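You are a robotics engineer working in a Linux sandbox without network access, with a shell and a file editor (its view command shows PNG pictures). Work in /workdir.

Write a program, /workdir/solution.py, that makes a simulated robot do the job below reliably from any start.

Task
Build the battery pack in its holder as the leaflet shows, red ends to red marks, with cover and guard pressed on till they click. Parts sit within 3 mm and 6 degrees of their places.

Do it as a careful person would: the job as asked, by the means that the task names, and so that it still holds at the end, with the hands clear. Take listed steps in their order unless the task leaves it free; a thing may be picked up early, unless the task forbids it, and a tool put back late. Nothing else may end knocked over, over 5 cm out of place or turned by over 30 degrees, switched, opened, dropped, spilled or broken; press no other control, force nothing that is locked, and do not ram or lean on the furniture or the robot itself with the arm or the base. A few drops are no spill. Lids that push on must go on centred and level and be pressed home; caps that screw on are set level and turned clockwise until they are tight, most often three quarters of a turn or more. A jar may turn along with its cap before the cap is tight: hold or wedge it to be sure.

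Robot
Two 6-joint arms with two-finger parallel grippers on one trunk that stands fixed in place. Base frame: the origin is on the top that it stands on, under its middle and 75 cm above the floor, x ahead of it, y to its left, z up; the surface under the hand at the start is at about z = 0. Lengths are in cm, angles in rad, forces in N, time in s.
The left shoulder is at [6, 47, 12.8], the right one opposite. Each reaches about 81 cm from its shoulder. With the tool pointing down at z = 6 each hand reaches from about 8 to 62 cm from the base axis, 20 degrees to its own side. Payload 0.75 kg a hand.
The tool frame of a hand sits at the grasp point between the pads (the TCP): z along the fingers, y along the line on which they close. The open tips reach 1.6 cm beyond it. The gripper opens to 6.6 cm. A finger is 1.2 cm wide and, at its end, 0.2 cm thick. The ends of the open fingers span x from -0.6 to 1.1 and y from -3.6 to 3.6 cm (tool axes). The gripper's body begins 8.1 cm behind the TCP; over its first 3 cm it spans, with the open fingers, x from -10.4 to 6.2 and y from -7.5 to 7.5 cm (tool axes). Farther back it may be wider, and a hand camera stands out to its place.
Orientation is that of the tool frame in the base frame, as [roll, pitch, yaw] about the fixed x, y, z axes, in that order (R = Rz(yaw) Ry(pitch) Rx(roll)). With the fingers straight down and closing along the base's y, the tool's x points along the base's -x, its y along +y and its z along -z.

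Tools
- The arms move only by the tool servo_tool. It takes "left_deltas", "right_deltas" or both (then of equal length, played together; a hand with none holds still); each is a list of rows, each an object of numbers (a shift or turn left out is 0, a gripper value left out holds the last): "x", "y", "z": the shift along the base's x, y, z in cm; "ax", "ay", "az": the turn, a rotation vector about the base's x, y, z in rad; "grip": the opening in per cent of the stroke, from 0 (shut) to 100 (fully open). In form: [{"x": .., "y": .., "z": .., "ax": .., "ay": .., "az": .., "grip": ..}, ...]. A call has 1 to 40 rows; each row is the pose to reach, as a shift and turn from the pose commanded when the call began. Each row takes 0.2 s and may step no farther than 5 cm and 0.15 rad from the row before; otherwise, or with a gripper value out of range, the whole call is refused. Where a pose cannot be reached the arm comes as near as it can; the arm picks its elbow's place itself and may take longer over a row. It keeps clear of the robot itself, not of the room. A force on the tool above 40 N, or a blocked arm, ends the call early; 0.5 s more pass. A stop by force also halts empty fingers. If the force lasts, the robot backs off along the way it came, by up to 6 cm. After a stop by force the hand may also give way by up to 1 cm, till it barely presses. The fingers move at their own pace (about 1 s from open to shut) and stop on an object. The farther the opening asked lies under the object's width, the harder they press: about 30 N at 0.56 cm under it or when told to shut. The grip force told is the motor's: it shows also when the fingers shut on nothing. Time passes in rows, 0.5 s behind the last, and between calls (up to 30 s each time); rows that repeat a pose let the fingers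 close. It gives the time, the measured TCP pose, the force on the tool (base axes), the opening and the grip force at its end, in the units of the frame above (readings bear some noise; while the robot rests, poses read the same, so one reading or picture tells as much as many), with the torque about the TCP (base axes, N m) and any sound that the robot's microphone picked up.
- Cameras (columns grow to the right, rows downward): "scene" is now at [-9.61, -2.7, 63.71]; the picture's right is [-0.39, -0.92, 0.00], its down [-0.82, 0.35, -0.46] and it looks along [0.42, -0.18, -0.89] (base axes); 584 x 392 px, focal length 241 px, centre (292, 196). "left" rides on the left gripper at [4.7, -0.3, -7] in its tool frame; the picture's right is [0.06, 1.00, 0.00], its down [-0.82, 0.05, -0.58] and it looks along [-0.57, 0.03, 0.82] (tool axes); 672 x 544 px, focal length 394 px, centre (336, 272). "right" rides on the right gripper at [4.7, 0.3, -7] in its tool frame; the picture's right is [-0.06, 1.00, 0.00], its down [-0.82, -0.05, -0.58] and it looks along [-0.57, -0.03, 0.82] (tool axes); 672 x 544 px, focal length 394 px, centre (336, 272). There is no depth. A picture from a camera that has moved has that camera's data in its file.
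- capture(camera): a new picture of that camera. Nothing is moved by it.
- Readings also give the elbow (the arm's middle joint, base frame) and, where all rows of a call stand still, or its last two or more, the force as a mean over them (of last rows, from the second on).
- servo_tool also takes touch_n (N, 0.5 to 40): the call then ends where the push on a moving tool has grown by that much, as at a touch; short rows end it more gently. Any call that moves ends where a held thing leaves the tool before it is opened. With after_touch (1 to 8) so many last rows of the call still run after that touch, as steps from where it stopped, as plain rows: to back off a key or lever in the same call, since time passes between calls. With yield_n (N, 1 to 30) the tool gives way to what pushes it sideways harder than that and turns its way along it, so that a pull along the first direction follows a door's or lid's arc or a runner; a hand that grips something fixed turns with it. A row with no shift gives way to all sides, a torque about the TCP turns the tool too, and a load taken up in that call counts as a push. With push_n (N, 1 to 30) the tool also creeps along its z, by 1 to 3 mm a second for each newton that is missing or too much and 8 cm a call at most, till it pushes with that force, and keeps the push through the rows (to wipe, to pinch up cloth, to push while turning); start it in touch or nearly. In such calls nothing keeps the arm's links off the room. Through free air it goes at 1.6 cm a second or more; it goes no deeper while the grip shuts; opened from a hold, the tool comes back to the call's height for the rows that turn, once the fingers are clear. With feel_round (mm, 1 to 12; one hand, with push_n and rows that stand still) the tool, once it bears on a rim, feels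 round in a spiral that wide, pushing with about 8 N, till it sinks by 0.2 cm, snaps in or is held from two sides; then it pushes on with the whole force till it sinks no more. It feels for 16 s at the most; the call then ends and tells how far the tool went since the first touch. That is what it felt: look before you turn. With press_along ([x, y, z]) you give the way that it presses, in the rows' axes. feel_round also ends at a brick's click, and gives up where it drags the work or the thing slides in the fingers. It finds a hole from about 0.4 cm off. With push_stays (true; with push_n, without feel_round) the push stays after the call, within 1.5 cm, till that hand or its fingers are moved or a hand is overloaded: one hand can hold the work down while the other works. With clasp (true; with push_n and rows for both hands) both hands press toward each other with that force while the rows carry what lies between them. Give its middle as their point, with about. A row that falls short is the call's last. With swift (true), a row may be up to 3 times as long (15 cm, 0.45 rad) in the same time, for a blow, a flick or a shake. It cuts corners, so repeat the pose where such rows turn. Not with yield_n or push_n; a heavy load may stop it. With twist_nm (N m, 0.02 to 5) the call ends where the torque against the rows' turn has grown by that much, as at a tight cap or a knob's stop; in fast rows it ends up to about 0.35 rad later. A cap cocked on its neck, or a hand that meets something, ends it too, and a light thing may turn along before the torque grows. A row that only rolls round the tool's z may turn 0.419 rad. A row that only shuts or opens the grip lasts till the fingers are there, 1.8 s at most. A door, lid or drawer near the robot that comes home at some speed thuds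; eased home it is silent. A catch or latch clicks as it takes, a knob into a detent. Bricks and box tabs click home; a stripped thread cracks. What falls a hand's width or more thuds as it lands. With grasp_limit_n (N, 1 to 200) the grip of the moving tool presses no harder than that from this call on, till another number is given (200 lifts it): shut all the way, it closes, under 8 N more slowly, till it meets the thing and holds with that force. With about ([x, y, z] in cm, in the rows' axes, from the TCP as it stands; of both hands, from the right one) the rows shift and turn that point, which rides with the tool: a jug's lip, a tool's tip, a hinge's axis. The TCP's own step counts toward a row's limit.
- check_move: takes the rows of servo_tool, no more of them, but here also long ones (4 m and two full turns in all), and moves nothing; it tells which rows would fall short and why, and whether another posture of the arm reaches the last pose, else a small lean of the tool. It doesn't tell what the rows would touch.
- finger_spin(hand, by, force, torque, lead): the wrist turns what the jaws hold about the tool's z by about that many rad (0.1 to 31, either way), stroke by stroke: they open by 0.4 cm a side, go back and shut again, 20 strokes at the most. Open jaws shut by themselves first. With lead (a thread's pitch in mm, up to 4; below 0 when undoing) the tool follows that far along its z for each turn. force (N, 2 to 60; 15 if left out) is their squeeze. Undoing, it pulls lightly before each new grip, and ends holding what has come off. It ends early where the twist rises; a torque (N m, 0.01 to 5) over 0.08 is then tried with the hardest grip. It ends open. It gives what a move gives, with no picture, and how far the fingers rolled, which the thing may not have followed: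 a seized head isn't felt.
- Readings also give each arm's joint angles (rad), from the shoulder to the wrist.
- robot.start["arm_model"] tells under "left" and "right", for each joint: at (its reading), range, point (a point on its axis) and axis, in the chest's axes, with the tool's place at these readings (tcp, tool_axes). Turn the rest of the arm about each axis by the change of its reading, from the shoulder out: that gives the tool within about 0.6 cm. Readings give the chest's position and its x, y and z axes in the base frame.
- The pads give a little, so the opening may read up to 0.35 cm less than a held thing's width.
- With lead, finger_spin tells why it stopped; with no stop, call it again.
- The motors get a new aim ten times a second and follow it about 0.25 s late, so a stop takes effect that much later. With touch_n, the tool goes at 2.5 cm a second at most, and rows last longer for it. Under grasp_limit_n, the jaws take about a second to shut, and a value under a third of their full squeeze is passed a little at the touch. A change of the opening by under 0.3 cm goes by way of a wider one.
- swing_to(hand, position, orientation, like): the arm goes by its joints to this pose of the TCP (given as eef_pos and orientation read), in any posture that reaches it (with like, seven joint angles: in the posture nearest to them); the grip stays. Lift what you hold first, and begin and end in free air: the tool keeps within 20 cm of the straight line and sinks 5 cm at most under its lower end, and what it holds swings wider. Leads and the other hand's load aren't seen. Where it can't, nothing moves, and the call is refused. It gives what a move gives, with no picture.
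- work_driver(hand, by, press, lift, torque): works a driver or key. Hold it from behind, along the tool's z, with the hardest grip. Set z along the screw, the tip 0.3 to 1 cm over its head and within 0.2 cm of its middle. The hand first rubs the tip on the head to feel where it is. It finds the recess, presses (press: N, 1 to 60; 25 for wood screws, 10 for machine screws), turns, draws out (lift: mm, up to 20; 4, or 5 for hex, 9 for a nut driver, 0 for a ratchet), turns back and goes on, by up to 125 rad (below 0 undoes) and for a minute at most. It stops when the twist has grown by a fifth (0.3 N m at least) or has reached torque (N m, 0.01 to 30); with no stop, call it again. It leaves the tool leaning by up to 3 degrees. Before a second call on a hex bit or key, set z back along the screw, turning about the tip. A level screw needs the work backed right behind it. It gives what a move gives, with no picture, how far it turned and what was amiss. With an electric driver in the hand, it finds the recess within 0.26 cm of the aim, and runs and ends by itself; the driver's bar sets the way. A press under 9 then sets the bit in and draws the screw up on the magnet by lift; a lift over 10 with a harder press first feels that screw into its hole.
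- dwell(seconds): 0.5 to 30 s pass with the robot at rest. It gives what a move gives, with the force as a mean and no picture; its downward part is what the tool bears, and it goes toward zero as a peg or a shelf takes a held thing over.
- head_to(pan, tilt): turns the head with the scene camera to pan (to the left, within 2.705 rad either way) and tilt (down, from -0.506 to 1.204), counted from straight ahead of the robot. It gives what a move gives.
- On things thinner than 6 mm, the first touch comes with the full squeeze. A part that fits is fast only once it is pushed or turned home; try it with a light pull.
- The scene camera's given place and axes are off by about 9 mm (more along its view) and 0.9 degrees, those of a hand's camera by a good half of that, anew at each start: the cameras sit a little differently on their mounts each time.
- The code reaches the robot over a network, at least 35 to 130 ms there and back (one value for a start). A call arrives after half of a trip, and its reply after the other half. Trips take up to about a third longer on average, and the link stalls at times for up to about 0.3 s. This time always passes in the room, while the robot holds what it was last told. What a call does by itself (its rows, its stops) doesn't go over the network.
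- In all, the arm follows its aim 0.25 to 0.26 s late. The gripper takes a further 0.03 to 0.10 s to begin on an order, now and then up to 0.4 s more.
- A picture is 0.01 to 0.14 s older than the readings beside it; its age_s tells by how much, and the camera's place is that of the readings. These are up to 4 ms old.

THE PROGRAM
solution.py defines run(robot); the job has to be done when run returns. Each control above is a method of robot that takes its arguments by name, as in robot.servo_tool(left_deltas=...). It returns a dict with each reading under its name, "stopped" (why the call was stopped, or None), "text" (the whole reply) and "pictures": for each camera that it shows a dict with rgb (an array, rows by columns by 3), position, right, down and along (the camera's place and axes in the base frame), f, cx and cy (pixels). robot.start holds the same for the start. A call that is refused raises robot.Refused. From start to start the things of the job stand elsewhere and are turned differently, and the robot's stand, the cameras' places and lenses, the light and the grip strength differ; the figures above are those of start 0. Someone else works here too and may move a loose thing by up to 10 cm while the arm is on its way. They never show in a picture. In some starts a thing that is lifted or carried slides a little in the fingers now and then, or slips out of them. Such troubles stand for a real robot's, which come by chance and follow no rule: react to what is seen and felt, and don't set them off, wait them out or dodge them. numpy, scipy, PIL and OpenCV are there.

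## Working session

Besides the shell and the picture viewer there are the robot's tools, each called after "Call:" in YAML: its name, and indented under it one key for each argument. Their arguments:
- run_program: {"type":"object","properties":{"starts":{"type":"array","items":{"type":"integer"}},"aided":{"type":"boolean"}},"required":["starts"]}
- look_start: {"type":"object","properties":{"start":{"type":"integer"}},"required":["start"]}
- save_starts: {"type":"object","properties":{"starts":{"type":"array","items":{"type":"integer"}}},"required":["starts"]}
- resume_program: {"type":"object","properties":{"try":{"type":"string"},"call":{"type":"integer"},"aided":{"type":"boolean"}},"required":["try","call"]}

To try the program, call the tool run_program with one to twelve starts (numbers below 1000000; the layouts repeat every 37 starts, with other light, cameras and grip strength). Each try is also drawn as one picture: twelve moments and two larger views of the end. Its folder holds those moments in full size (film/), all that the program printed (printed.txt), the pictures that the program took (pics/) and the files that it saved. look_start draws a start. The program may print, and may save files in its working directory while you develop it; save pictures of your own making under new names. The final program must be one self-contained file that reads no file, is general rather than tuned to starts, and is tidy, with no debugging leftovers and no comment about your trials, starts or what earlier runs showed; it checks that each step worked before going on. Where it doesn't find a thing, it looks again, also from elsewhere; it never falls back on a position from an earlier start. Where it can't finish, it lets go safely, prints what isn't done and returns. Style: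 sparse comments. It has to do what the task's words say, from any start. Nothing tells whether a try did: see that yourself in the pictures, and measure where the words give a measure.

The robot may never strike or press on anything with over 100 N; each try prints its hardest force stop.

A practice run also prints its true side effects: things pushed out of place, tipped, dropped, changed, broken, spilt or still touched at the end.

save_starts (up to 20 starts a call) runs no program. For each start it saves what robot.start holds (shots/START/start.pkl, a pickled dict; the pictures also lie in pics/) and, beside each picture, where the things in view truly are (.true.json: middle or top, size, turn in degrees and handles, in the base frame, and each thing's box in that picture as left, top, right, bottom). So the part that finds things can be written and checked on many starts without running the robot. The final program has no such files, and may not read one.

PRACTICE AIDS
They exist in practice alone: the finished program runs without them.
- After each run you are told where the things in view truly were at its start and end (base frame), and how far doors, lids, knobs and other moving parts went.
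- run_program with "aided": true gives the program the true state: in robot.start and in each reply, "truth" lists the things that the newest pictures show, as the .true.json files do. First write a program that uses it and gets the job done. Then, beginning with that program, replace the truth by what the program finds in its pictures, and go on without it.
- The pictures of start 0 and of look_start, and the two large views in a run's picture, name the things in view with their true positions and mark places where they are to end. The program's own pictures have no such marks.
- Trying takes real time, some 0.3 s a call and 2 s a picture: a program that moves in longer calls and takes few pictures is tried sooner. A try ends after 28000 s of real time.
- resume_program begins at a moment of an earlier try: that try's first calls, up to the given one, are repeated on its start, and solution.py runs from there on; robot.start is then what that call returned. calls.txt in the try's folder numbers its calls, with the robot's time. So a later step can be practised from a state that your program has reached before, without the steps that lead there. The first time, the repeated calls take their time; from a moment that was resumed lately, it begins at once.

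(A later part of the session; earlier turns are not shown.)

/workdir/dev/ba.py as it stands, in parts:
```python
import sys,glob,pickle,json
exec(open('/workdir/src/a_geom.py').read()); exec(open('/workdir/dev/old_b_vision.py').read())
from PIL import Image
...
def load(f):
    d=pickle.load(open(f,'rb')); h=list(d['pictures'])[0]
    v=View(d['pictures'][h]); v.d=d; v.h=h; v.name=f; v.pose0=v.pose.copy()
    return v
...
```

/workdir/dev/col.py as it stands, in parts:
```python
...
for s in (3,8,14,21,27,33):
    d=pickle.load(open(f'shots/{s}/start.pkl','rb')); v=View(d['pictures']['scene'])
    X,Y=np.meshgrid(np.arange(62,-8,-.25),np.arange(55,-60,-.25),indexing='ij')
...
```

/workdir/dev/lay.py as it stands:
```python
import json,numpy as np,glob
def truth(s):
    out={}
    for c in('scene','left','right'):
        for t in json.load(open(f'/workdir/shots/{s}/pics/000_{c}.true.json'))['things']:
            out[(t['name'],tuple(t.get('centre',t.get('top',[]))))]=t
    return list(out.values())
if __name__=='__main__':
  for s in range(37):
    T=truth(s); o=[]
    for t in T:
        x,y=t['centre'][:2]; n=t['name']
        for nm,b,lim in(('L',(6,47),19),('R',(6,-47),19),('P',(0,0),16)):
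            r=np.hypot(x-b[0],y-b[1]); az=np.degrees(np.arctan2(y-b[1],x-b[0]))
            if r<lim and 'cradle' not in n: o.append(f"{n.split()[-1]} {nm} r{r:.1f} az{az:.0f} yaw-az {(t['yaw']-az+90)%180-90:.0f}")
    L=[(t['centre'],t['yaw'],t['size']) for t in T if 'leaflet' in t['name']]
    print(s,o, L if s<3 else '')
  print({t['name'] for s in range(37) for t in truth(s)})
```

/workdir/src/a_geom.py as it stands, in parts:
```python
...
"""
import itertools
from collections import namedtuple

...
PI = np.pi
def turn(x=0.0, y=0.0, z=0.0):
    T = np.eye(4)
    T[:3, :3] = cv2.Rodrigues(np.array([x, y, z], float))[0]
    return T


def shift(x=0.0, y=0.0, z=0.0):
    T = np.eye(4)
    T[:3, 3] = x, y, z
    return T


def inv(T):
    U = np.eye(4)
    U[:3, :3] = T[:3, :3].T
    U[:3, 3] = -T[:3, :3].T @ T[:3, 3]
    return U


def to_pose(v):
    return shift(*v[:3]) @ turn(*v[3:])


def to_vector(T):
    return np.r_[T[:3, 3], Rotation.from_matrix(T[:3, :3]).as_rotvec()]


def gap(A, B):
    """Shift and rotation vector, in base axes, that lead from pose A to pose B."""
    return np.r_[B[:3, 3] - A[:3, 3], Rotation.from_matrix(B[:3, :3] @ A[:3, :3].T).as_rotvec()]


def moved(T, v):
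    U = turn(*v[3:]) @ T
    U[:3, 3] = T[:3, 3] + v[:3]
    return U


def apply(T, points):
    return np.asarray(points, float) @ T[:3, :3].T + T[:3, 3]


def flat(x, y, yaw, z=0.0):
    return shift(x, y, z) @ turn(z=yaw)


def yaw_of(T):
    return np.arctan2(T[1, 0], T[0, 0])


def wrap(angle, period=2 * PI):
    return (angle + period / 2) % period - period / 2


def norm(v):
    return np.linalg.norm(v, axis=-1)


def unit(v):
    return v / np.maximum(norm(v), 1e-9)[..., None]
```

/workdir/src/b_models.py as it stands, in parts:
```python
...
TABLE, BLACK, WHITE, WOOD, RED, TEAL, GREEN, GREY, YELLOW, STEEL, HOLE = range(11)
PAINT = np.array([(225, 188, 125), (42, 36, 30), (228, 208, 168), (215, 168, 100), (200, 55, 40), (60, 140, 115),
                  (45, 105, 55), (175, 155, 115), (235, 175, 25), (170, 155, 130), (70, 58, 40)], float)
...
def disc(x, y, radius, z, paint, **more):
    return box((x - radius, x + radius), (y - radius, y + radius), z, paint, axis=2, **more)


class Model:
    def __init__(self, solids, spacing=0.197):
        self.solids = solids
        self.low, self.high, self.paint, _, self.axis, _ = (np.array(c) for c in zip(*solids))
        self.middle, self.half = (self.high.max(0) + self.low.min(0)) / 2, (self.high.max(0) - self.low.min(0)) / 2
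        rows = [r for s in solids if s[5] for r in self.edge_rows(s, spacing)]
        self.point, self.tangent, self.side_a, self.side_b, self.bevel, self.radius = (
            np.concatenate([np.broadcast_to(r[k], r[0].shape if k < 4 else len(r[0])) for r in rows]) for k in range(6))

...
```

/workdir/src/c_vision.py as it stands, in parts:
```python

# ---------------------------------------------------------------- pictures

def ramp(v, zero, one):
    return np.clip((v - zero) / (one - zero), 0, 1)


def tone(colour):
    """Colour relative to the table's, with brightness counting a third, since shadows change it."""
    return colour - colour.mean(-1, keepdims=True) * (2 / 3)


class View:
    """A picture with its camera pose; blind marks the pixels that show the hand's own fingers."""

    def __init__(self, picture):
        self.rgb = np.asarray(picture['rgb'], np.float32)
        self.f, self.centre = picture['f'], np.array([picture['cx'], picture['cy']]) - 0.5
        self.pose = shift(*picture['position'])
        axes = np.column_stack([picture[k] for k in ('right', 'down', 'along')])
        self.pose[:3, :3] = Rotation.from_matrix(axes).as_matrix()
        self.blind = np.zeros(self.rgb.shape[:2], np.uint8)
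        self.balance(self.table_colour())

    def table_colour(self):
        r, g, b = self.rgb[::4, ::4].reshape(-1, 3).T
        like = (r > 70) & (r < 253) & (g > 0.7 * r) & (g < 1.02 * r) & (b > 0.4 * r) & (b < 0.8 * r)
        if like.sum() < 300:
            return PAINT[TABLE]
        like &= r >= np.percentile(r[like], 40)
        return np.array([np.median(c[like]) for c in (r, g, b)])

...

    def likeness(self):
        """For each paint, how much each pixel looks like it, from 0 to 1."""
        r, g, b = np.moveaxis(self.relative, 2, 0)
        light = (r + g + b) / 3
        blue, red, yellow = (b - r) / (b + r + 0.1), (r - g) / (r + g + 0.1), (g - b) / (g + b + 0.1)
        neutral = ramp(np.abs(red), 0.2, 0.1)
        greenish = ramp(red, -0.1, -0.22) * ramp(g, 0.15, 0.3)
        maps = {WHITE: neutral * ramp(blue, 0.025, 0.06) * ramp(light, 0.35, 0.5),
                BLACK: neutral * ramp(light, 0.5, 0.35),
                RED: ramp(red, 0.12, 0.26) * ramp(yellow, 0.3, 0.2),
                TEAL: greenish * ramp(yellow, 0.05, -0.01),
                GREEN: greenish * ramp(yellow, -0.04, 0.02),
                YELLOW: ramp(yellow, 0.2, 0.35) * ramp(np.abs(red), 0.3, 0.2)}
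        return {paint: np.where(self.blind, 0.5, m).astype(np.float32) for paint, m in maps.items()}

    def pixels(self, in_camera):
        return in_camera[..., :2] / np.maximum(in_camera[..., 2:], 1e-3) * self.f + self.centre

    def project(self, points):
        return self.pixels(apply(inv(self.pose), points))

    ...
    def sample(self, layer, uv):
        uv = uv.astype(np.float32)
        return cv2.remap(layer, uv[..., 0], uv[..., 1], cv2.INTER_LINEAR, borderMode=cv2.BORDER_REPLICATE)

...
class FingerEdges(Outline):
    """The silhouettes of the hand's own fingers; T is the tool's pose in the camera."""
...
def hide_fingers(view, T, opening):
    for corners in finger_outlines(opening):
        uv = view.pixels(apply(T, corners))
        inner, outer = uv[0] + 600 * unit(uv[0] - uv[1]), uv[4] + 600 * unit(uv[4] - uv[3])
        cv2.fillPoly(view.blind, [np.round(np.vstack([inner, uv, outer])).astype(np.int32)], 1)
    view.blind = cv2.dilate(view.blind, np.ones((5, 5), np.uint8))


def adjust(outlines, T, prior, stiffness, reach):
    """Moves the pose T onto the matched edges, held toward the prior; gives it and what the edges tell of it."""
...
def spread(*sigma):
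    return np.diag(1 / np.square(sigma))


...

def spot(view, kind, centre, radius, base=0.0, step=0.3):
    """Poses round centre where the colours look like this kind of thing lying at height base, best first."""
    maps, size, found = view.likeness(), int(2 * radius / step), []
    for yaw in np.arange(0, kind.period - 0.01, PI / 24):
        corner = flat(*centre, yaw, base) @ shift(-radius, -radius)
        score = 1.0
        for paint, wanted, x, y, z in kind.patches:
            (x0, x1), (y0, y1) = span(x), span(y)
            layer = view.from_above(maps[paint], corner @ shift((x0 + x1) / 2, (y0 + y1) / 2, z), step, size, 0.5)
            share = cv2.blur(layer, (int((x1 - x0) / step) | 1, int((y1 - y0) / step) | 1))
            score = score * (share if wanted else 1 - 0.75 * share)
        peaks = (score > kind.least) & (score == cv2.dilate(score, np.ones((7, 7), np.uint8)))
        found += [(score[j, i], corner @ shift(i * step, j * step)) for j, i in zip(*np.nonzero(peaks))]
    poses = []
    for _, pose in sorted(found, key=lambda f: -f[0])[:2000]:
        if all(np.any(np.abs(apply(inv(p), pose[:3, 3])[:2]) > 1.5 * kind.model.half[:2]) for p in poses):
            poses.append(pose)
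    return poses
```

```bash
cd /workdir; cat > src/d_parts.py <<'EOF'


# ---------------------------------------------------------------- the parts
# Each lies along its y axis with its origin under its middle; a cell's origin is on its axis.

PITCH, CELL_Z, CRADLE_Z, WALL_Z, POST_Z, PIN_Z, FLANGE_Z = 2.2, 2.95, 1.7, 2.9, 3.85, 5.3, 1.83
SLOTS = PITCH * np.arange(-2, 3)
MARK_X = 2.28

Kind = namedtuple('Kind', 'name model period patches least widths tip offsets', defaults=((), 0.0, (0.0,)))


def case_solids():
    solids = [box(5.54, 10.29, (0, 1.2), WOOD), box(3.92, 7.1, (1.2, FLANGE_Z), BLACK),
              box(3.35, 5.4, (FLANGE_Z, 2.05), BLACK, edges=False)]
    for s, paint in ((-1, RED), (1, BLACK)):
        solids += [box((s * 3.95, s * 5.14), 6.11, (1.2, 1.67), WHITE), box(3.94, (s * 7.12, s * 8.3), (1.2, 1.67), WHITE),
                   box((s * 3.31, s * 3.44), 6.6, (FLANGE_Z, WALL_Z), BLACK),
                   box(3.31, (s * 5.37, s * 6.6), (FLANGE_Z, WALL_Z), BLACK),
                   box(1.19, (s * 5.57, s * 6.48), (WALL_Z, POST_Z), paint), disc(0, s * 6.0, 0.235, (POST_Z, 5.15), paint)]
        solids += [disc(x, s * 9.31, 0.4, (1.2, 1.21), STEEL) for x in (-3.95, 3.95)]
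    return solids + [box(3.31, (y - 0.13, y + 0.13), (FLANGE_Z, WALL_Z), BLACK) for y in SLOTS[1:] - PITCH / 2]


def holes(z, paint):
    return [disc(0, y, 0.285, (z - 0.05, z + 0.002), paint) for y in (-6.0, 6.0)]


def rim(paint, x, y, z):
    """Strips round a part that must not show its paint."""
    return [(paint, False, *place, z) for s in (-1, 1)
            for place in (((s * (x + 0.5), s * (x + 1.2)), y), (x, (s * (y + 0.5), s * (y + 1.2))))]


CASE = Kind('case', Model(case_solids()), 2 * PI,
            [(BLACK, True, 3.6, (-5, 6.8), 2.3), (RED, True, 0.9, (-6.3, -5.7), 3.6), (RED, False, 0.9, (5.7, 6.3), 3.6)]
            + rim(BLACK, 4.1, 7.3, 1.6), 0.15)
CELL = Kind('cell', Model([box(0.9, (-3.25, 1.72), 0.9, TEAL, 0.03, 1), box(0.9, (1.72, 3.25), 0.9, RED, 0.03, 1)]), 2 * PI,
            [(TEAL, True, 0.6, (-3.0, 1.4), 0.3), (RED, True, 0.5, (2.0, 3.0), 0.3)], 0.4,
            widths=(1.8,), offsets=(0.0, -1.1, 1.1, -2.2, 2.2))
CLAMP = Kind('clamp', Model([box(1.2, 6.6, (0, 0.9), WHITE, 0.03)] + holes(0.9, HOLE)), PI,
             [(WHITE, True, 0.9, (0, 6.3), 0.8), (WHITE, True, 0.9, (-6.3, 0), 0.8)] + rim(WHITE, 1.3, 6.7, 0.5), 0.3,
             widths=(2.4,), tip=0.2, offsets=(0.0, -1.5, 1.5, -3.0, 3.0))
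BOARD = Kind('board', Model([box(2.09, 6.6, (0, 0.17), GREEN), box(0.79, 1.09, (0.1, 2.0), BLACK, 0.05),
                             box(1.66, (-5.46, -4.06), (0.17, 0.41), RED)] + holes(0.17, TABLE)
                            + [box((x - r, x + r), (y - r, y + r), (0.17, 0.29), BLACK)
                               for x, y, r in ((0.7, -2.61, 0.4), (-0.91, 2.8, 0.4), (0.79, 4.5, 0.5))]), 2 * PI,
             [(GREEN, True, 1.8, (-3.8, 6.3), 0.2), (RED, True, 1.3, (-5.2, -4.3), 0.4)] + rim(GREEN, 2.1, 6.6, 0.1), 0.15,
             widths=(1.58, 2.18), tip=0.55)
COVER = Kind('cover', Model([box(3.92, 7.1, (0, 3.78), GREY, 0.25), box(1.29, 1.58, (3.5, 5.58), BLACK, 0.13),
                             box(3.925, 3.49, (0.66, 3.03), HOLE, edges=False)]), PI,
             [(WHITE, True, 3.6, (2.5, 6.8), 3.8), (WHITE, True, 3.6, (-6.8, -2.5), 3.8), (BLACK, True, 1.0, 1.3, 5.5),
              (BLACK, False, 3.6, 6.8, 3.8)] + rim(WHITE, 4.0, 7.2, 3.8), 0.04,
             widths=(2.58, 3.16), tip=4.15)
GUARD = Kind('guard', Model([box(1.65, 1.95, (0, 1.55), YELLOW, 0.12)], 0.1), PI,
             [(YELLOW, True, 1.4, 1.7, 1.5)] + rim(YELLOW, 1.6, 1.9, 1.0), 0.2,
             widths=(3.3, 3.9), tip=0.3, offsets=(0.0, -1.0, 1.0))
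EOF
cat > dev/env.py <<'EOF'
import sys,glob,pickle,json,time
for f in sorted(glob.glob('/workdir/src/*.py')): exec(compile(open(f).read(),f,'exec'))
from PIL import Image
sys.path.insert(0,'/workdir/dev')
from lay import truth
np.set_printoptions(linewidth=200,suppress=True,precision=3)
NAMES={'cell':'battery cell','clamp':'cell clamp','board':'circuit board','cover':'pack cover','guard':'terminal guard','case':'lower pack case'}
def sheet(ims,out,cols=3,maxw=1800):
    w=max(i.shape[1] for i in ims);h=max(i.shape[0] for i in ims)
    W=np.zeros((h*((len(ims)+cols-1)//cols),w*cols,3),'u1')
    for k,i in enumerate(ims): W[(k//cols)*h:(k//cols)*h+i.shape[0],(k%cols)*w:(k%cols)*w+i.shape[1]]=i
    if W.shape[1]>maxw: W=cv2.resize(W,None,fx=maxw/W.shape[1],fy=maxw/W.shape[1],interpolation=cv2.INTER_AREA)
    Image.fromarray(W).save(out)
EOF
cat > dev/t_spot.py <<'EOF'
exec(open('/workdir/dev/env.py').read())
import inspect
src=open('/workdir/src/c_vision.py').read(); src=src[src.index('def spot'):].replace('for _, pose in sorted','for sc, pose in sorted').replace('poses.append(pose)','poses.append(pose);SC.append(sc)')
exec(src)
for s in range(int(sys.argv[1]),int(sys.argv[2])):
    d=pickle.load(open(f'shots/{s}/start.pkl','rb')); v=View(d['pictures']['scene']); T=truth(s); o=[]; t0=time.time()
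    for k in (CASE,CELL,CLAMP,BOARD,COVER,GUARD):
        SC=[]; P=spot(v,k._replace(least=k.least*.5),(22,0),58,CRADLE_Z if k is CELL else 0,0.35)
        tt=[t for t in T if t['name']==NAMES[k.name]]; good=[];bad=[]
        for p,sc in zip(P,SC):
            e=[np.hypot(*(p[:2,3]-t['centre'][:2])) for t in tt]; t=tt[np.argmin(e)]
            if min(e)<2.5: good.append((sc,min(e),abs(np.degrees(wrap(yaw_of(p)-np.radians(t['yaw']+(90 if k is not CELL else 0)),PI if k is not GUARD else PI/2)))))
            else: bad.append((sc,p[:2,3].round()))
        g=np.array(good).reshape(-1,3)
        o.append(f"{k.name}:"+(f"{g[:,0].min():.2f},{g[:,1].max():.1f},{g[:,2].max():.0f}" if len(g)==len(tt) else f'MISS{len(g)}')+(f" !{bad[0][0]:.2f}{bad[0][1]}" if bad else ''))
    print(s,' '.join(o),round(time.time()-t0,1))
EOF
(python3 dev/t_spot.py 0 18 > tmp/o1.txt 2>&1 &  python3 dev/t_spot.py 18 37 > tmp/o2.txt 2>&1; wait); cat tmp/o1.txt tmp/o2.txt
```

```text
0 case:0.83,1.9,0 !0.18[87. -6.] cell:MISS10 !0.37[15. 10.] clamp:0.97,2.2,3 !0.43[23. -5.] board:0.75,1.7,1 !0.11[91.  4.] cover:0.75,0.9,2 !0.12[59. 26.] guard:0.83,0.7,1 !0.95[58. 22.] 7.3
1 case:0.80,1.0,0 !0.27[68. 40.] cell:MISS9 !0.74[78. 51.] clamp:0.76,2.1,3 !0.50[ 13. -42.] board:0.79,0.7,3 !0.33[78. 22.] cover:0.73,0.7,2 !0.16[ 61. -11.] guard:0.83,1.1,3 !0.71[53. 40.] 7.1
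2 case:0.83,1.2,0 !0.13[ 82. -44.] cell:MISS9 !0.37[19. 20.] clamp:0.85,1.2,0 !0.53[24. -4.] board:0.78,1.1,2 !0.09[95.  1.] cover:0.79,1.6,2 !0.11[50. 33.] guard:0.84,1.4,2 !0.85[60. 26.] 7.3
3 case:0.80,1.7,0 !0.17[85. 11.] cell:MISS11 !0.44[27. 19.] clamp:0.91,2.2,4 !0.55[24. -3.] board:0.72,1.3,2 !0.08[28. 70.] cover:0.87,1.7,2 !0.12[67. 24.] guard:0.87,1.3,8 !0.62[61. 30.] 9.7
4 case:MISS0 !0.85[25. -2.] cell:MISS8 !0.91[27. 33.] clamp:MISS0 !0.96[ 9. 30.] board:MISS0 !0.58[ 17. -37.] cover:MISS0 !0.67[ 34. -41.] guard:MISS0 !0.92[ 24. -18.] 5.5
5 case:0.86,0.5,0 !0.24[72. 27.] cell:MISS8 !0.44[10. 19.] clamp:1.00,0.5,2 !0.50[ 14. -46.] board:0.57,0.8,3 !0.08[23. 80.] cover:0.64,0.2,1 !0.14[79. 35.] guard:0.84,0.7,6 !0.86[54. 25.] 6.6
6 case:0.83,0.6,0 !0.16[5. 1.] cell:MISS9 !0.40[14. 18.] clamp:0.99,0.4,2 !0.51[23. -5.] board:0.71,0.6,3 !0.29[89.  7.] cover:0.83,0.6,2 !0.14[62.  5.] guard:0.85,0.4,8 !0.79[60. 27.] 7.4
7 case:0.84,1.8,0 !0.29[73. 39.] cell:MISS9 !0.54[84. 38.] clamp:MISS0 !0.95[30. 29.] board:0.78,1.8,1 !0.25[93. 14.] cover:0.82,1.7,3 !0.21[71. 46.] guard:0.93,2.2,0 !0.83[59. 31.] 8.8
8 case:0.82,1.2,0 !0.18[86. 15.] cell:MISS7 !0.42[11. 27.] clamp:0.97,1.2,1 !0.50[ 13. -46.] board:0.75,1.3,2 !0.21[89. 16.] cover:0.78,1.5,3 !0.15[ 74. -37.] guard:0.77,1.3,14 !0.80[61. 34.] 9.6
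9 case:0.81,1.4,0 !0.20[65. 45.] cell:MISS7 !0.69[63. 50.] clamp:0.98,1.0,2 !0.58[ 12. -44.] board:0.28,1.5,4 !0.12[68. 51.] cover:0.70,2.1,0 !0.27[ 67. -42.] guard:0.83,2.0,0 !0.93[43. 40.] 6.8
10 case:0.86,1.0,0 !0.14[2. 7.] cell:MISS7 !0.47[ 3. 25.] clamp:0.86,1.4,3 !0.57[ 15. -45.] board:0.28,0.7,2 !0.43[72. 18.] cover:0.78,1.0,1 !0.20[ 63. -13.] guard:0.84,0.9,4 !0.88[47. 36.] 9.4
11 case:0.83,0.1,0 !0.27[75. 25.] cell:MISS8 !0.63[78. 34.] clamp:0.97,0.4,3 !0.48[23. -4.] board:0.69,0.3,2 !0.39[87.  8.] cover:0.71,0.5,0 !0.19[ 85. -30.] guard:0.88,0.2,2 !0.94[54. 26.] 6.3
12 case:0.80,0.5,0 !0.20[73. 52.] cell:MISS9 !0.45[79. 47.] clamp:0.98,0.7,0 !0.44[23.  6.] board:0.72,0.8,3 !0.11[82. 21.] cover:0.85,0.9,0 !0.11[ -5. -51.] guard:0.95,1.3,5 !0.89[55. 37.] 7.0
13 case:0.85,1.0,0 !0.26[  6. -69.] cell:MISS9 !0.35[34. 29.] clamp:0.94,1.3,2 !0.62[ 15. -45.] board:0.37,0.8,1 !0.30[84. 17.] cover:0.89,1.2,2 !0.16[ 76. -36.] guard:0.87,1.3,8 !0.82[55. 36.] 5.1
14 case:0.80,1.5,0 !0.15[86. 11.] cell:MISS7 !0.91[80. 53.] clamp:0.99,1.5,1 !0.47[ 1. 55.] board:0.63,1.2,0 !0.36[82. 25.] cover:0.71,1.5,0 !0.10[  7. -49.] guard:0.92,1.2,1 !0.81[55. 42.] 7.8
15 case:0.84,1.0,0 !0.20[64. 54.] cell:MISS9 !0.73[65. 47.] clamp:0.97,1.5,3 !0.49[66. 26.] board:0.75,1.5,2 !0.08[ 11. -79.] cover:0.83,1.0,3 !0.10[60. 53.] guard:0.98,0.7,8 !0.84[45. 40.] 8.4
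16 case:0.87,2.0,0 !0.29[67. 57.] cell:MISS9 !0.43[18. 32.] clamp:MISS0 !0.93[29. 32.] board:0.73,2.1,2 !0.39[84. 35.] cover:MISS0 !0.75[ 33. -16.] guard:MISS0 !0.98[ 38. -30.] 7.6
17 case:0.84,0.1,0 !0.25[71. 50.] cell:MISS8 !0.78[76. 36.] clamp:0.91,0.9,2 !0.50[23. -4.] board:0.12,0.6,3 !0.39[81. 11.] cover:0.80,0.7,5 !0.13[ 60. -14.] guard:0.98,0.6,9 !0.93[52. 30.] 8.1
18 case:0.77,1.8,0 !0.15[79.  6.] cell:MISS7 !0.36[22. 16.] clamp:0.95,0.9,3 !0.47[22. -4.] board:0.77,1.8,2 !0.23[83.  5.] cover:0.34,2.1,6 !0.16[60. 38.] guard:0.92,2.0,9 !0.93[55. 26.] 5.9
19 case:0.84,1.9,0 !0.49[62. 46.] cell:MISS10 !0.72[65. 33.] clamp:0.99,2.0,0 !0.49[17.  0.] board:MISS2 !0.25[68.  8.] cover:0.84,2.0,3 !0.12[  6. -52.] guard:0.93,1.8,1 !0.95[44. 27.] 9.5
20 case:0.83,0.3,0 !0.26[63. 36.] cell:MISS9 !0.44[18. 27.] clamp:0.97,0.3,2 !0.46[18.  0.] board:0.77,0.4,3 !0.26[70. 14.] cover:0.87,0.6,2 !0.15[ 70. -43.] guard:0.82,0.7,0 !0.88[51. 33.] 11.7
21 case:MISS0 !0.85[25. -3.] cell:MISS7 !0.38[26. 26.] clamp:0.98,2.2,3 !0.45[21. -4.] board:0.80,2.1,0 !0.28[ 25. -14.] cover:0.84,2.3,2 !0.17[ 71. -42.] guard:0.85,2.1,9 !0.87[56. 33.] 9.5
22 case:0.85,0.4,0 !0.13[ -0. -65.] cell:MISS7 !0.47[84.  4.] clamp:0.99,0.5,2 !0.47[22. -4.] board:0.83,0.1,1 !0.19[86. 10.] cover:0.80,0.6,1 !0.13[58. 28.] guard:0.96,0.7,1 !0.75[56.  7.] 7.5
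23 case:0.83,1.1,0 !0.16[ -0. -77.] cell:MISS7 !0.42[10. 20.] clamp:0.97,0.6,2 !0.48[22. -3.] board:0.59,1.1,5 !0.39[82.  7.] cover:0.73,2.1,0 !0.17[81. 44.] guard:0.99,1.9,3 !0.92[53. 26.] 8.4
24 case:0.85,0.8,0 !0.20[79. 20.] cell:MISS11 !0.77[79. 50.] clamp:0.88,1.5,3 !0.47[ 14. -44.] board:0.53,0.4,4 !0.39[81. 21.] cover:0.68,0.9,3 !0.13[46. 23.] guard:0.97,0.4,5 !0.74[53. 39.] 7.3
25 case:0.85,1.3,0 !0.14[79. 57.] cell:MISS8 !0.37[19. 31.] clamp:0.88,2.0,0 !0.58[ 29. -63.] board:0.79,1.0,2 !0.15[25. -9.] cover:0.85,1.2,2 !0.12[ 71. -30.] guard:0.95,1.3,6 !0.85[53. 33.] 7.7
26 case:0.84,1.8,0 !0.22[72. 61.] cell:MISS4 !0.91[25. 43.] clamp:MISS0 !0.81[ 9. 34.] board:0.58,1.3,2 !0.40[86. 31.] cover:0.73,1.3,4 !0.15[ 67. -12.] guard:0.95,1.4,9 !0.69[55. 22.] 7.7
27 case:0.83,2.1,0 !0.31[74. 18.] cell:MISS8 !0.44[11. 32.] clamp:0.98,2.5,1 !0.51[22. -1.] board:0.49,1.4,1 !0.08[-18. -70.] cover:0.87,1.5,1 !0.21[ 70. -37.] guard:0.92,1.4,1 !0.91[56. 35.] 8.3
28 case:0.87,1.7,0 !0.20[  3. -74.] cell:MISS8 !0.41[ 6. 22.] clamp:0.99,1.4,2 !0.55[ 12. -45.] board:0.77,1.6,3 !0.18[87. 16.] cover:0.71,2.1,1 !0.33[ 65. -39.] guard:0.96,2.4,4 !0.61[57. 10.] 6.8
29 case:0.82,2.0,0 !0.20[81. 26.] cell:MISS7 !0.64[76. 50.] clamp:0.99,2.0,1 !0.49[21.  4.] board:0.44,1.6,3 !0.32[84. 27.] cover:0.77,1.5,4 !0.13[  7. -51.] guard:0.94,1.8,3 !0.91[53. 41.] 8.3
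30 case:0.85,1.0,0 !0.29[78. 22.] cell:MISS8 !0.40[12. 22.] clamp:0.99,0.8,1 !0.47[82. 49.] board:0.84,1.0,2 !0.16[88. 22.] cover:0.82,1.0,3 !0.23[67. 54.] guard:0.95,1.4,3 !0.82[55. 38.] 8.7
31 case:0.84,1.3,0 !0.17[68. 50.] cell:0.66,0.8,8 !0.71[74. 45.] clamp:0.99,0.4,0 !0.54[ 13. -48.] board:0.74,2.0,0 !0.30[79. 20.] cover:0.64,1.7,2 !0.15[50. -9.] guard:0.94,2.0,6 !0.85[50. 37.] 4.4
32 case:0.85,0.9,0 !0.15[68. 51.] cell:MISS9 !0.65[73. 46.] clamp:0.98,1.0,2 !0.48[23. -5.] board:0.79,1.1,0 !0.16[ 29. -16.] cover:0.80,1.2,3 !0.28[ 74. -48.] guard:0.98,1.2,7 !0.89[50. 36.] 6.7
33 case:0.81,1.2,0 !0.28[72. 44.] cell:MISS8 !0.64[81. 39.] clamp:0.95,1.7,2 !0.53[24. -4.] board:0.27,0.6,3 !0.22[86. 15.] cover:0.83,1.0,1 !0.13[49. 18.] guard:0.98,0.9,1 !0.86[57. 33.] 9.1
34 case:0.82,1.1,0 !0.31[69. 55.] cell:MISS8 !0.66[76. 45.] clamp:1.00,0.9,0 !0.55[24. -6.] board:0.76,1.5,3 !0.36[86. 17.] cover:0.73,1.3,2 !0.16[60. 23.] guard:0.84,1.8,17 !0.90[52. 33.] 5.9
35 case:0.85,1.1,0 !0.18[ 4. -4.] cell:MISS7 !0.49[81. 44.] clamp:0.96,1.2,3 !0.46[22.  5.] board:0.73,0.3,2 !0.31[87. 21.] cover:0.83,1.0,2 !0.11[49. 43.] guard:0.98,1.1,5 !0.90[57. 37.] 7.3
36 case:0.85,1.1,0 !0.09[ 5. 34.] cell:0.86,0.2,2 !0.40[14. 20.] clamp:0.96,0.3,4 !0.46[54. 33.] board:0.61,2.1,1 !0.08[ 35. -48.] cover:0.72,1.7,2 !0.16[67. 35.] guard:0.87,1.2,8 !0.90[61. 24.] 10.6
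```

```bash
cd /workdir; cat > dev/t_col.py <<'EOF'
exec(open('/workdir/dev/env.py').read())
def feat(c):
    r,g,b=c; return np.array([c.mean(),(b-r)/(b+r+.1),(r-g)/(r+g+.1),(g-b)/(g+b+.1)])
F={}
for s in range(37):
    d=pickle.load(open(f'shots/{s}/start.pkl','rb')); v=View(d['pictures']['scene']); T=truth(s)
    for k,pts in((BOARD,{'green':[(x,y,.2) for x in(-1.3,1.3) for y in(-3,-2,1,5.5)],'chip':[(x,-4.75,.4) for x in(-.7,0,.7)]}),(CELL,{'teal':[(0,y,.3) for y in(-2,-1,0)],'cred':[(0,2.5,.3)]}),(COVER,{'grey':[(x,y,3.8) for x in(-2,2) for y in(-5,5)],'blk':[(0,0,5.5)]}),(CLAMP,{'white':[(0,y,.8) for y in(-4,-2,0,2,4)]}),(GUARD,{'yel':[(0,0,1.5)]})):
        t=[t for t in T if t['name']==NAMES[k.name]][0]
        P=spot(v,k._replace(least=0.03),t['centre'][:2],11,CRADLE_Z if k is CELL else 0,0.35)[0]
        for n,p in pts.items(): F.setdefault(n,[]).append(feat(np.median(v.sample(v.relative,v.project(apply(P,p))[None])[0],0)))
for n,f in F.items(): print(n,np.min(f,0),np.median(f,0),np.max(f,0))
for s in(9,10,17,33): print(s,F['green'][s],F['chip'][s])
EOF
python3 dev/t_col.py
```

```text
green [ 0.269  0.119 -0.34  -0.011] [ 0.467  0.204 -0.26   0.056] [ 0.623  0.257 -0.155  0.1  ]
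chip [ 0.351 -0.443  0.3   -0.056] [ 0.586 -0.35   0.374 -0.033] [ 0.71  -0.273  0.446  0.009]
teal [ 0.637  0.33  -0.412 -0.115] [ 0.803  0.408 -0.335 -0.09 ] [ 1.044  0.493 -0.252 -0.057]
cred [ 0.432 -0.407  0.297 -0.074] [ 0.618 -0.329  0.372 -0.05 ] [ 0.737 -0.233  0.428  0.015]
grey [ 0.772  0.068 -0.039 -0.07 ] [ 0.939  0.088 -0.031 -0.058] [ 1.049  0.104 -0.02  -0.047]
blk [ 0.205  0.075 -0.064 -0.122] [ 0.28   0.12  -0.032 -0.09 ] [ 0.336  0.185 -0.008 -0.062]
white [ 0.964  0.108 -0.049 -0.095] [ 1.273  0.12  -0.038 -0.083] [ 1.449  0.138 -0.032 -0.07 ]
yel [ 0.574 -0.576  0.028  0.334] [ 0.84  -0.478  0.045  0.442] [ 0.946 -0.364  0.066  0.548]
9 [ 0.593  0.119 -0.158  0.04 ] [ 0.632 -0.315  0.335 -0.023]
10 [ 0.595  0.17  -0.177  0.007] [ 0.669 -0.292  0.338 -0.051]
17 [ 0.617  0.166 -0.155 -0.011] [ 0.582 -0.299  0.349 -0.056]
33 [ 0.623  0.146 -0.16   0.014] [ 0.645 -0.315  0.355 -0.044]
```

```bash
cd /workdir; python3 - <<'EOF'
s=open('src/c_vision.py').read()
s=s.replace("greenish = ramp(red, -0.1, -0.22)","greenish = ramp(red, -0.07, -0.14)")
s=s.replace("TEAL: greenish * ramp(yellow, 0.05, -0.01)","TEAL: greenish * ramp(yellow, 0.01, -0.03)")
s=s.replace("GREEN: greenish * ramp(yellow, -0.04, 0.02)","GREEN: greenish * ramp(yellow, -0.06, -0.025)")
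a=s.index("    def __init__(self, picture):"); b=s.index("    def likeness(self):")
s=s[:a]+'''    def __init__(self, picture, table=None):
        rgb = np.asarray(picture['rgb'], np.float32)
        self.f, self.centre = picture['f'], np.array([picture['cx'], picture['cy']]) - 0.5
        self.pose = shift(*picture['position'])
        axes = np.column_stack([picture[k] for k in ('right', 'down', 'along')])
        self.pose[:3, :3] = Rotation.from_matrix(axes).as_matrix()
        self.blind = np.zeros(rgb.shape[:2], np.uint8)
        smooth = cv2.GaussianBlur(rgb, (0, 0), 0.7)
        self.table = table_colour(smooth[::4, ::4].reshape(-1, 3), table)
        self.relative = smooth / self.table.astype(np.float32)
        self.tones = tone(self.relative)

'''+s[b:]
s=s.replace('''class View:
''','''def table_colour(pixels, known):
    """The lit table's colour among these pixels; known is its colour in an earlier picture, if any."""
    r, g, b = pixels.T
    if known is None:
        like, known = (g > 0.7 * r) & (g < 1.02 * r) & (b > 0.4 * r) & (b < 0.8 * r), PAINT[TABLE]
    else:
        like = norm(unit(pixels / known) - unit(np.ones(3))) < 0.035
    like &= (r > 80) & (r < 253)
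    if like.sum() < 600:
        return known
    return np.median(pixels[like & (r >= np.percentile(r[like], 40))], axis=0)


class View:
''')
open('src/c_vision.py','w').write(s)
s=open('src/d_parts.py').read()
s=s.replace('''[(TEAL, True, 0.6, (-3.0, 1.4), 0.3), (RED, True, 0.5, (2.0, 3.0), 0.3)], 0.4,
            widths=(1.8,), offsets''','''[(TEAL, True, 0.6, (-3.0, -0.8), 0.3), (TEAL, True, 0.6, (-0.8, 1.4), 0.3), (RED, True, 0.5, (2.0, 3.0), 0.3)], 0.4,
            widths=(1.8,), tip=-0.4, offsets''')
open('src/d_parts.py','w').write(s)
EOF
cat > src/e_arm.py <<'EOF'


# ---------------------------------------------------------------- arms

DOWN = turn(y=PI)
JOINT_LOW = np.array([-3.054, -1.815, 0.42, -3.054, 0.25, -3.054])
JOINT_HIGH = np.array([3.054, 1.221, 3.106, 3.054, 2.199, 3.054])
OPEN, TIP = 6.6, np.array([0.37, 0.0, 1.6])
SHOULDER_SLACK = 0.013
# Expected errors of the joints' zeros, the arm's foot, the fingers' place on the wrist and the case's x, y and yaw.
ERROR_SIGMA = np.r_[0.015, 0.015, 0.015, 0.05, 0.03, 0.03, [0.3] * 3, [0.009] * 3, [0.08] * 3, [0.004] * 3, 3.0, 3.0, 0.1]


class Trouble(Exception):
    pass


def joints_to_pose(q):
    return (turn(z=q[0]) @ turn(y=q[1]) @ shift(6, 0, 30) @ turn(y=q[2]) @ shift(z=30)
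            @ turn(z=q[3]) @ turn(y=q[4]) @ turn(z=q[5]) @ shift(z=19.97))


def pose_to_joints(T):
    """Joint angles for a tool pose in the shoulder's frame; out of reach, the elbow comes out straight."""
    wrist, upper, offset = apply(T, [0, 0, -19.97]), np.hypot(6, 30), np.arctan2(6, 30)
    d, waist, slope = norm(wrist), np.arctan2(wrist[1], wrist[0]), np.arctan2(norm(wrist[:2]), wrist[2])
    first = slope - np.arccos(np.clip((upper ** 2 + d * d - 900) / (2 * upper * d), -1, 1))
    second = slope + np.arccos(np.clip((900 + d * d - upper ** 2) / (60 * d), -1, 1))
    M = inv(turn(z=waist) @ turn(y=second)) @ T
    return np.array([waist, first - offset, second - first + offset,
                     np.arctan2(M[1, 2], M[0, 2]), np.arccos(np.clip(M[2, 2], -1, 1)), np.arctan2(M[2, 1], -M[2, 0])])


def between(A, B, share):
    return moved(A, gap(A, B) * share)


def raised(T, height):
    return shift(z=height) @ T


def line(A, B, step=2.5):
    v = gap(A, B)
    count = int(max(norm(v[:3]) / step, norm(v[3:]) / 0.11)) + 1
    return [between(A, B, (i + 1) / count) for i in range(count)]


def hand_points(opening):
    """Points on the outside of the fingers, the gripper's body and its camera, in the tool frame."""
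    h = np.array([0, 0.8, 1.6, 2.6, 4, 6, 8])
    fingers = [np.column_stack([x, side * np.minimum(opening / 2 + 0.2 + 0.44 * h, 7.5), 1.6 - h])
               for x in (-0.12 - 0.37 * h, 0.37 - 0.08 * h, 0.86 + 0.2 * h) for side in (-1, 1)]
    body = [(x, side * y, z) for side in (-1, 1)
            for x, y, z in ((-10.4, 3, -8.1), (-5, 7.5, -8.1), (3, 7.5, -8.1), (7.5, 2.2, -6.5), (3.5, 2.2, -6))]
    return np.vstack(fingers + [body])


class Link:
    """The robot with its latest readings, and a count of the clicks heard."""

    def __init__(self, robot):
        self.robot, self.reply, self.clicks = robot, robot.start, 0

    def servo(self, **arguments):
        self.reply = self.robot.servo_tool(**arguments)
        self.clicks += 'click' in self.reply['text'].lower()
        #D if self.reply['stopped'] or any(w in self.reply['text'].lower() for w in ('sound','click','thud','hear')): log('REPLY', self.reply['stopped'], [l for l in self.reply['text'].split('\n') if any(w in l.lower() for w in ('sound','click','thud','hear'))])
        return self.reply['stopped']

    def picture(self, camera):
        return self.robot.capture(camera=camera)['pictures'][camera]


class Arm:
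    """One arm. Poses are true ones: the readings corrected by what its camera has shown of the case."""

    def __init__(self, link, name):
        self.link, self.name = link, name
        self.shoulder = shift(6, 47 if name == 'left' else -47, 12.8)
        self.home = self.shoulder @ shift(19, 0, 2) @ DOWN
        self.errors, self.sightings, self.case_guess = np.zeros(len(ERROR_SIGMA)), [], np.eye(4)
        self.slack, self.load = 0.0, None
        view = View(link.reply['pictures'][name])
        self.table, self.finger_views = None, []
        self.mount = self.told_mount = inv(self.reading()) @ view.pose
        self.fit_fingers(view)

    def reading(self):
        T = shift(*self.link.reply[self.name + '_eef_pos'])
        T[:3, :3] = Rotation.from_euler('xyz', self.link.reply[self.name + '_orientation']).as_matrix()
        return T

    def opening(self):
        return self.link.reply[self.name + '_gripper_width']

    def force(self):
        return np.array(self.link.reply[self.name + '_wrist_force'])

    def joints(self):
        return pose_to_joints(inv(self.shoulder) @ self.reading())

    def true_pose(self, q, e):
        return self.shoulder @ to_pose(e[6:12]) @ joints_to_pose(q + e[:6]) @ to_pose(e[12:18])

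    def tool(self):
        return self.true_pose(self.joints(), self.errors)

    def case(self, e=None):
        return self.case_guess @ flat(*(self.errors if e is None else e)[18:])

    def aim(self, T):
        """The joint readings at which the tool is at T."""
        e = self.errors
        return pose_to_joints(inv(self.shoulder @ to_pose(e[6:12])) @ T @ inv(to_pose(e[12:18]))) - e[:6]

    def fit_fingers(self, view):
        """Finds where the camera really sits on the hand from the fingers' outlines."""
        self.finger_views.append((view, self.opening()))
        prior, fits = inv(self.told_mount), []
        for T in [inv(self.mount)] + [shift(z=z) @ prior for z in (-0.8, 0.8)]:
            for reach in (45, 30, 18, 9, 4, 2.5):
                edges = [FingerEdges(v, T, opening, reach) for v, opening in self.finger_views]
                T, _ = adjust(edges, T, prior, spread(0.5, 0.5, 0.5, 0.004, 0.004, 0.004), reach)
            fits.append((sum((e.weight * (np.abs(e.misses(T)) < 0.7)).sum() for e in edges), T))
        self.mount = inv(max(fits, key=lambda f: f[0])[1])
        #D log(self.name, 'fingers', [f[0] for f in fits], 'of', 140 * len(edges), to_vector(prior @ self.mount) * DEG)

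    def look(self):
        view = View(self.link.picture(self.name), self.table)
        if self.table is None:
            self.table = view.table
        if self.load is None and len(self.finger_views) < 5:
            self.fit_fingers(copy.deepcopy(view))
        view.pose = self.tool() @ self.mount
        hide_fingers(view, inv(self.mount), self.opening())
        #D dev_view(self, view)
        return view

    def calibrate(self, view, found):
        """Takes in a sighting of the case and moves the view to where the camera then is."""
        scatter = np.linalg.inv(0.3 * found.told + 1e-3 * np.eye(6)) + np.linalg.inv(spread(*[0.05] * 3, *[0.003] * 3))
        self.sightings.append((self.joints(), inv(found.pose) @ view.pose, np.linalg.cholesky(np.linalg.inv(scatter)).T))
        recent = self.sightings[:4] + self.sightings[4:][-8:]

        def misses(e):
            return np.concatenate([e / ERROR_SIGMA] + [
                trust @ to_vector(seen @ inv(self.true_pose(q, e) @ self.mount) @ self.case(e)) for q, seen, trust in recent])

        for _ in range(3 if len(recent) < 5 else 1):
            miss = misses(self.errors)
            slope = np.column_stack([misses(self.errors + 1e-6 * d) - miss for d in np.eye(len(ERROR_SIGMA))]) * 1e6
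            self.errors = self.errors - np.linalg.lstsq(slope, miss, rcond=None)[0]
        view.pose = self.tool() @ self.mount
        #D log('  calib', self.name, 'chi', round(norm(misses(self.errors)), 1), 'local', to_vector(inv(self.case()) @ view.pose @ inv(self.sightings[-1][1])) * DEG, *(['dq', self.errors[:6] * 57.3, 'case', self.case()[:2, 3]] if len(recent) < 5 else []))
        return view.pose @ inv(self.sightings[-1][1])

    def strain(self, T):
        """How awkward the pose is for this arm: infinite if out of reach, large close to its own foot or the trunk."""
        q = self.aim(T)
        if np.any(q < JOINT_LOW + 0.05) or np.any(q > JOINT_HIGH - 0.07):
            return np.inf
        room = norm(apply(inv(self.shoulder) @ T, [0, 0, -5])[:2]) - 2 * min(1.0, abs(np.sin(q[5])) / 0.7)
        trunk = norm(apply(T, [(-9, 0, -9), (6, 0, -7), (0, 6, -8), (0, -6, -8)])[:, :2]).min()
        return (3 * max(0, 0.8 - q[2]) + 3 * max(0, abs(q[5]) - 2.75)
                + 0.3 * max(0, 16.5 - room) + 2 * max(0, 14.6 - room) + 0.4 * max(0, 7 - trunk))

    def rows(self, start, targets, opening=None):
        grip = {} if opening is None else {'grip': float(np.clip(opening / OPEN * 100, 0, 100))}
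        return [dict(zip(('x', 'y', 'z', 'ax', 'ay', 'az'), map(float, gap(start, T))), **grip) for T in targets]

    def can(self, path):
        """Whether the robot finds the path in reach and clear of itself."""
        picks = np.unique(np.linspace(0, len(path) - 1, 40).round().astype(int))
        rows = self.rows(self.reading(), [self.shoulder @ joints_to_pose(self.aim(path[i])) for i in picks])
        try:
            return 'fall short' not in self.link.robot.check_move(**{self.name + '_deltas': rows})['text']
        except self.link.robot.Refused:
            return False

    def move(self, path, opening=None):
        """Follows the path from where the tool is, taking up the shoulder's friction whenever it reverses."""
        start, turned, slack, targets = self.reading(), self.joints()[1], self.slack, []
        for T in path:
            q = self.aim(T)
            if abs(q[1] - turned) > 0.003:
                turned, slack = q[1], np.sign(q[1] - turned)
            q[1] += SHOULDER_SLACK * (slack - self.slack)
            targets += line(targets[-1] if targets else start, self.shoulder @ joints_to_pose(q), 4.8)
        self.slack = slack
        targets.append(targets[-1])
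        while targets:
            count = next((i for i, T in enumerate(targets[:40]) if norm(gap(start, T)[3:]) > 2.9), 40)
            if self.link.servo(**{self.name + '_deltas': self.rows(start, targets[:count], opening)}):
                self.slack = 0.0
                return False
            start, targets = targets[:count][-1], targets[count:]
        return True

    def grip(self, opening):
        self.link.servo(**{self.name + '_deltas': self.rows(np.eye(4), [np.eye(4)] * 4, opening)})

    def settle(self, T, within=0.1, tries=4):
        for _ in range(tries):
            v = gap(self.tool(), T)
            if norm(v[:3]) < within and norm(v[3:]) < 0.012 + 0.03 * within:
                break
            self.move(line(self.tool(), T))
        #D log('  settle', _, gap(self.tool(), T) * DEG)

    def creep(self, goal, way, limit, step=0.3, steer=True):
        """Goes to goal along the direction way in short steps till a force resists; gives the distance left."""
        free = None
        for _ in range(int(norm(gap(self.tool(), goal)[:3]) / step) + 9):
            here = self.tool()
            left = gap(here, goal)[:3] @ way
            if left < 0.05:
                break
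            ahead = shift(*(-way * max(0, left - step))) @ goal if steer else shift(*(way * min(left, step))) @ here
            if not self.move([ahead]):
                break
            push = -self.force() @ way
            free = min(push, 6.0) if free is None else free
            #D log('  creep', gap(self.tool(), goal) * DEG, 'F', self.force(), 'w', self.opening())
            if push - free > limit and gap(here, self.tool())[:3] @ way < 0.6 * min(left, step):
                break
        return gap(self.tool(), goal)[:3] @ way

    def sweep(self, A, B):
        """A straight path on which the tool turns the way that its wrist can."""
        ends = []
        for T in (A, B):
            q, axis = self.aim(T), np.cross([0, 0, -1], T[:3, 2])
            tilt = unit(axis) * np.arccos(np.clip(-T[2, 2], -1, 1))
            yaw = yaw_of(turn(*-tilt) @ T @ DOWN)
            ends.append(np.r_[T[:3, 3], tilt[:2], q[0] - q[5] + wrap(yaw - q[0] + q[5])])
        run = ends[1] - ends[0]
        count = int(max(norm(run[:3]) / 2.5, norm(run[3:]) / 0.1)) + 1
        return [shift(*v[:3]) @ turn(*v[3:5]) @ turn(z=v[5]) @ DOWN
                for v in ends[0] + np.outer(np.arange(1, count + 1) / count, run)]

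    def lowest(self, T):
        points = apply(T, hand_points(OPEN if self.load is None else self.opening()))
        if self.load is not None:
            points = np.vstack([points, apply(T @ self.load.held, self.load.kind.model.corners)])
        return points[:, 2].min()

    def above(self, T, floor):
        """T raised till hand and load are over floor, and drawn in or out as far as the reach demands."""
        high = raised(T, max(0.0, floor - self.lowest(T)))
        out = unit((T[:3, 3] - self.shoulder[:3, 3]) * [1, 1, 0])
        return min((shift(*(out * d)) @ high for d in (0, -1, -2, -3, 1.5, 3)),
                   key=lambda U: self.strain(U) + 0.7 * norm(U[:3, 3] - high[:3, 3]))

    def routes(self, start, goal, floor):
        """Paths to goal that cross above floor: the straight one, and some by way of open places."""
        A, B = self.above(start, floor), self.above(goal, floor)
        across = self.sweep(A, B)
        yield line(start, A) + across + line(B, goal)
        for (x, y), share in itertools.product(((22, 20), (18, 32), (26, 8)), (0.5, 0.0, 1.0)):
            via = across[int(share * (len(across) - 1))].copy()
            q = self.aim(via)
            via[:2, 3] = x, y * np.sign(self.shoulder[1, 3])
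            via = moved(via, np.r_[0, 0, 0, 0, 0, self.aim(via)[0] - q[0]])
            yield line(start, A) + self.sweep(A, via) + self.sweep(via, B) + line(B, goal)
EOF
python3 - <<'EOF'
s=open('/workdir/src/a_geom.py').read()
s=s.replace("import itertools\n","import copy\nimport itertools\n")
open('/workdir/src/a_geom.py','w').write(s)
s=open('/workdir/src/b_models.py').read()
s=s.replace('''        rows = [r for''','''        self.corners = self.middle + self.half * list(itertools.product((-1, 1), repeat=3))
        rows = [r for''')
open('/workdir/src/b_models.py','w').write(s)
EOF
cat > dev/t_tab.py <<'EOF'
exec(open('/workdir/dev/env.py').read())
for h in('left','right'):
    t0=None
    for f in sorted(glob.glob(f'runs/005_start1/case_{h}0[0-3].pkl'))+sorted(glob.glob(f'runs/006_start1/*_{h}*.pkl'))[::4]:
        p=pickle.load(open(f,'rb'))['pictures'][h]; v=View(p,t0); a=View(p)
        if t0 is None: t0=v.table
        print(f[-22:],v.table.round(),(v.table/t0).round(3),(a.table/t0).round(3))
EOF
python3 dev/t_tab.py
```

```text
start1/case_left00.pkl [172. 152. 105.] [1. 1. 1.] [1. 1. 1.]
start1/case_left01.pkl [202. 174. 121.] [1.169 1.149 1.143] [1.162 1.144 1.138]
start1/case_left02.pkl [206. 178. 123.] [1.193 1.171 1.164] [1.186 1.167 1.158]
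start1/case_left03.pkl [185. 159. 110.] [1.07  1.05  1.042] [1.061 1.044 1.037]
tart1/cells_left00.pkl [198. 172. 120.] [1.149 1.135 1.135] [1.141 1.129 1.129]
tart1/cells_left04.pkl [183. 160. 110.] [1.06  1.05  1.047] [1.061 1.052 1.049]
tart1/cells_left08.pkl [170. 148. 102.] [0.985 0.976 0.969] [0.98  0.973 0.971]
tart1/clamp_left02.pkl [177. 153. 105.] [1.024 1.008 0.999] [1.024 1.009 1.001]
tart1/clamp_left06.pkl [179. 155. 106.] [1.037 1.019 1.005] [1.036 1.02  1.006]
tart1/case_right00.pkl [218. 185. 125.] [1. 1. 1.] [1. 1. 1.]
tart1/case_right01.pkl [241. 204. 138.] [1.104 1.103 1.107] [1.102 1.103 1.109]
tart1/case_right02.pkl [222. 188. 126.] [1.016 1.015 1.014] [1.019 1.019 1.018]
tart1/case_right03.pkl [213. 180. 120.] [0.974 0.972 0.967] [0.972 0.971 0.965]
art1/cover_right00.pkl [224. 187. 123.] [1.024 1.013 0.991] [1.018 1.008 0.986]
art1/cover_right04.pkl [230. 194. 130.] [1.054 1.052 1.047] [1.047 1.048 1.042]
art1/cover_right08.pkl [214. 183. 124.] [0.982 0.988 0.992] [0.972 0.982 0.988]
art1/cover_right12.pkl [237. 200. 134.] [1.086 1.083 1.076] [1.081 1.08  1.074]
art1/guard_right02.pkl [211. 178. 118.] [0.966 0.961 0.952] [0.958 0.953 0.943]
art1/guard_right06.pkl [213. 178. 118.] [0.974 0.965 0.945] [0.971 0.963 0.944]
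```

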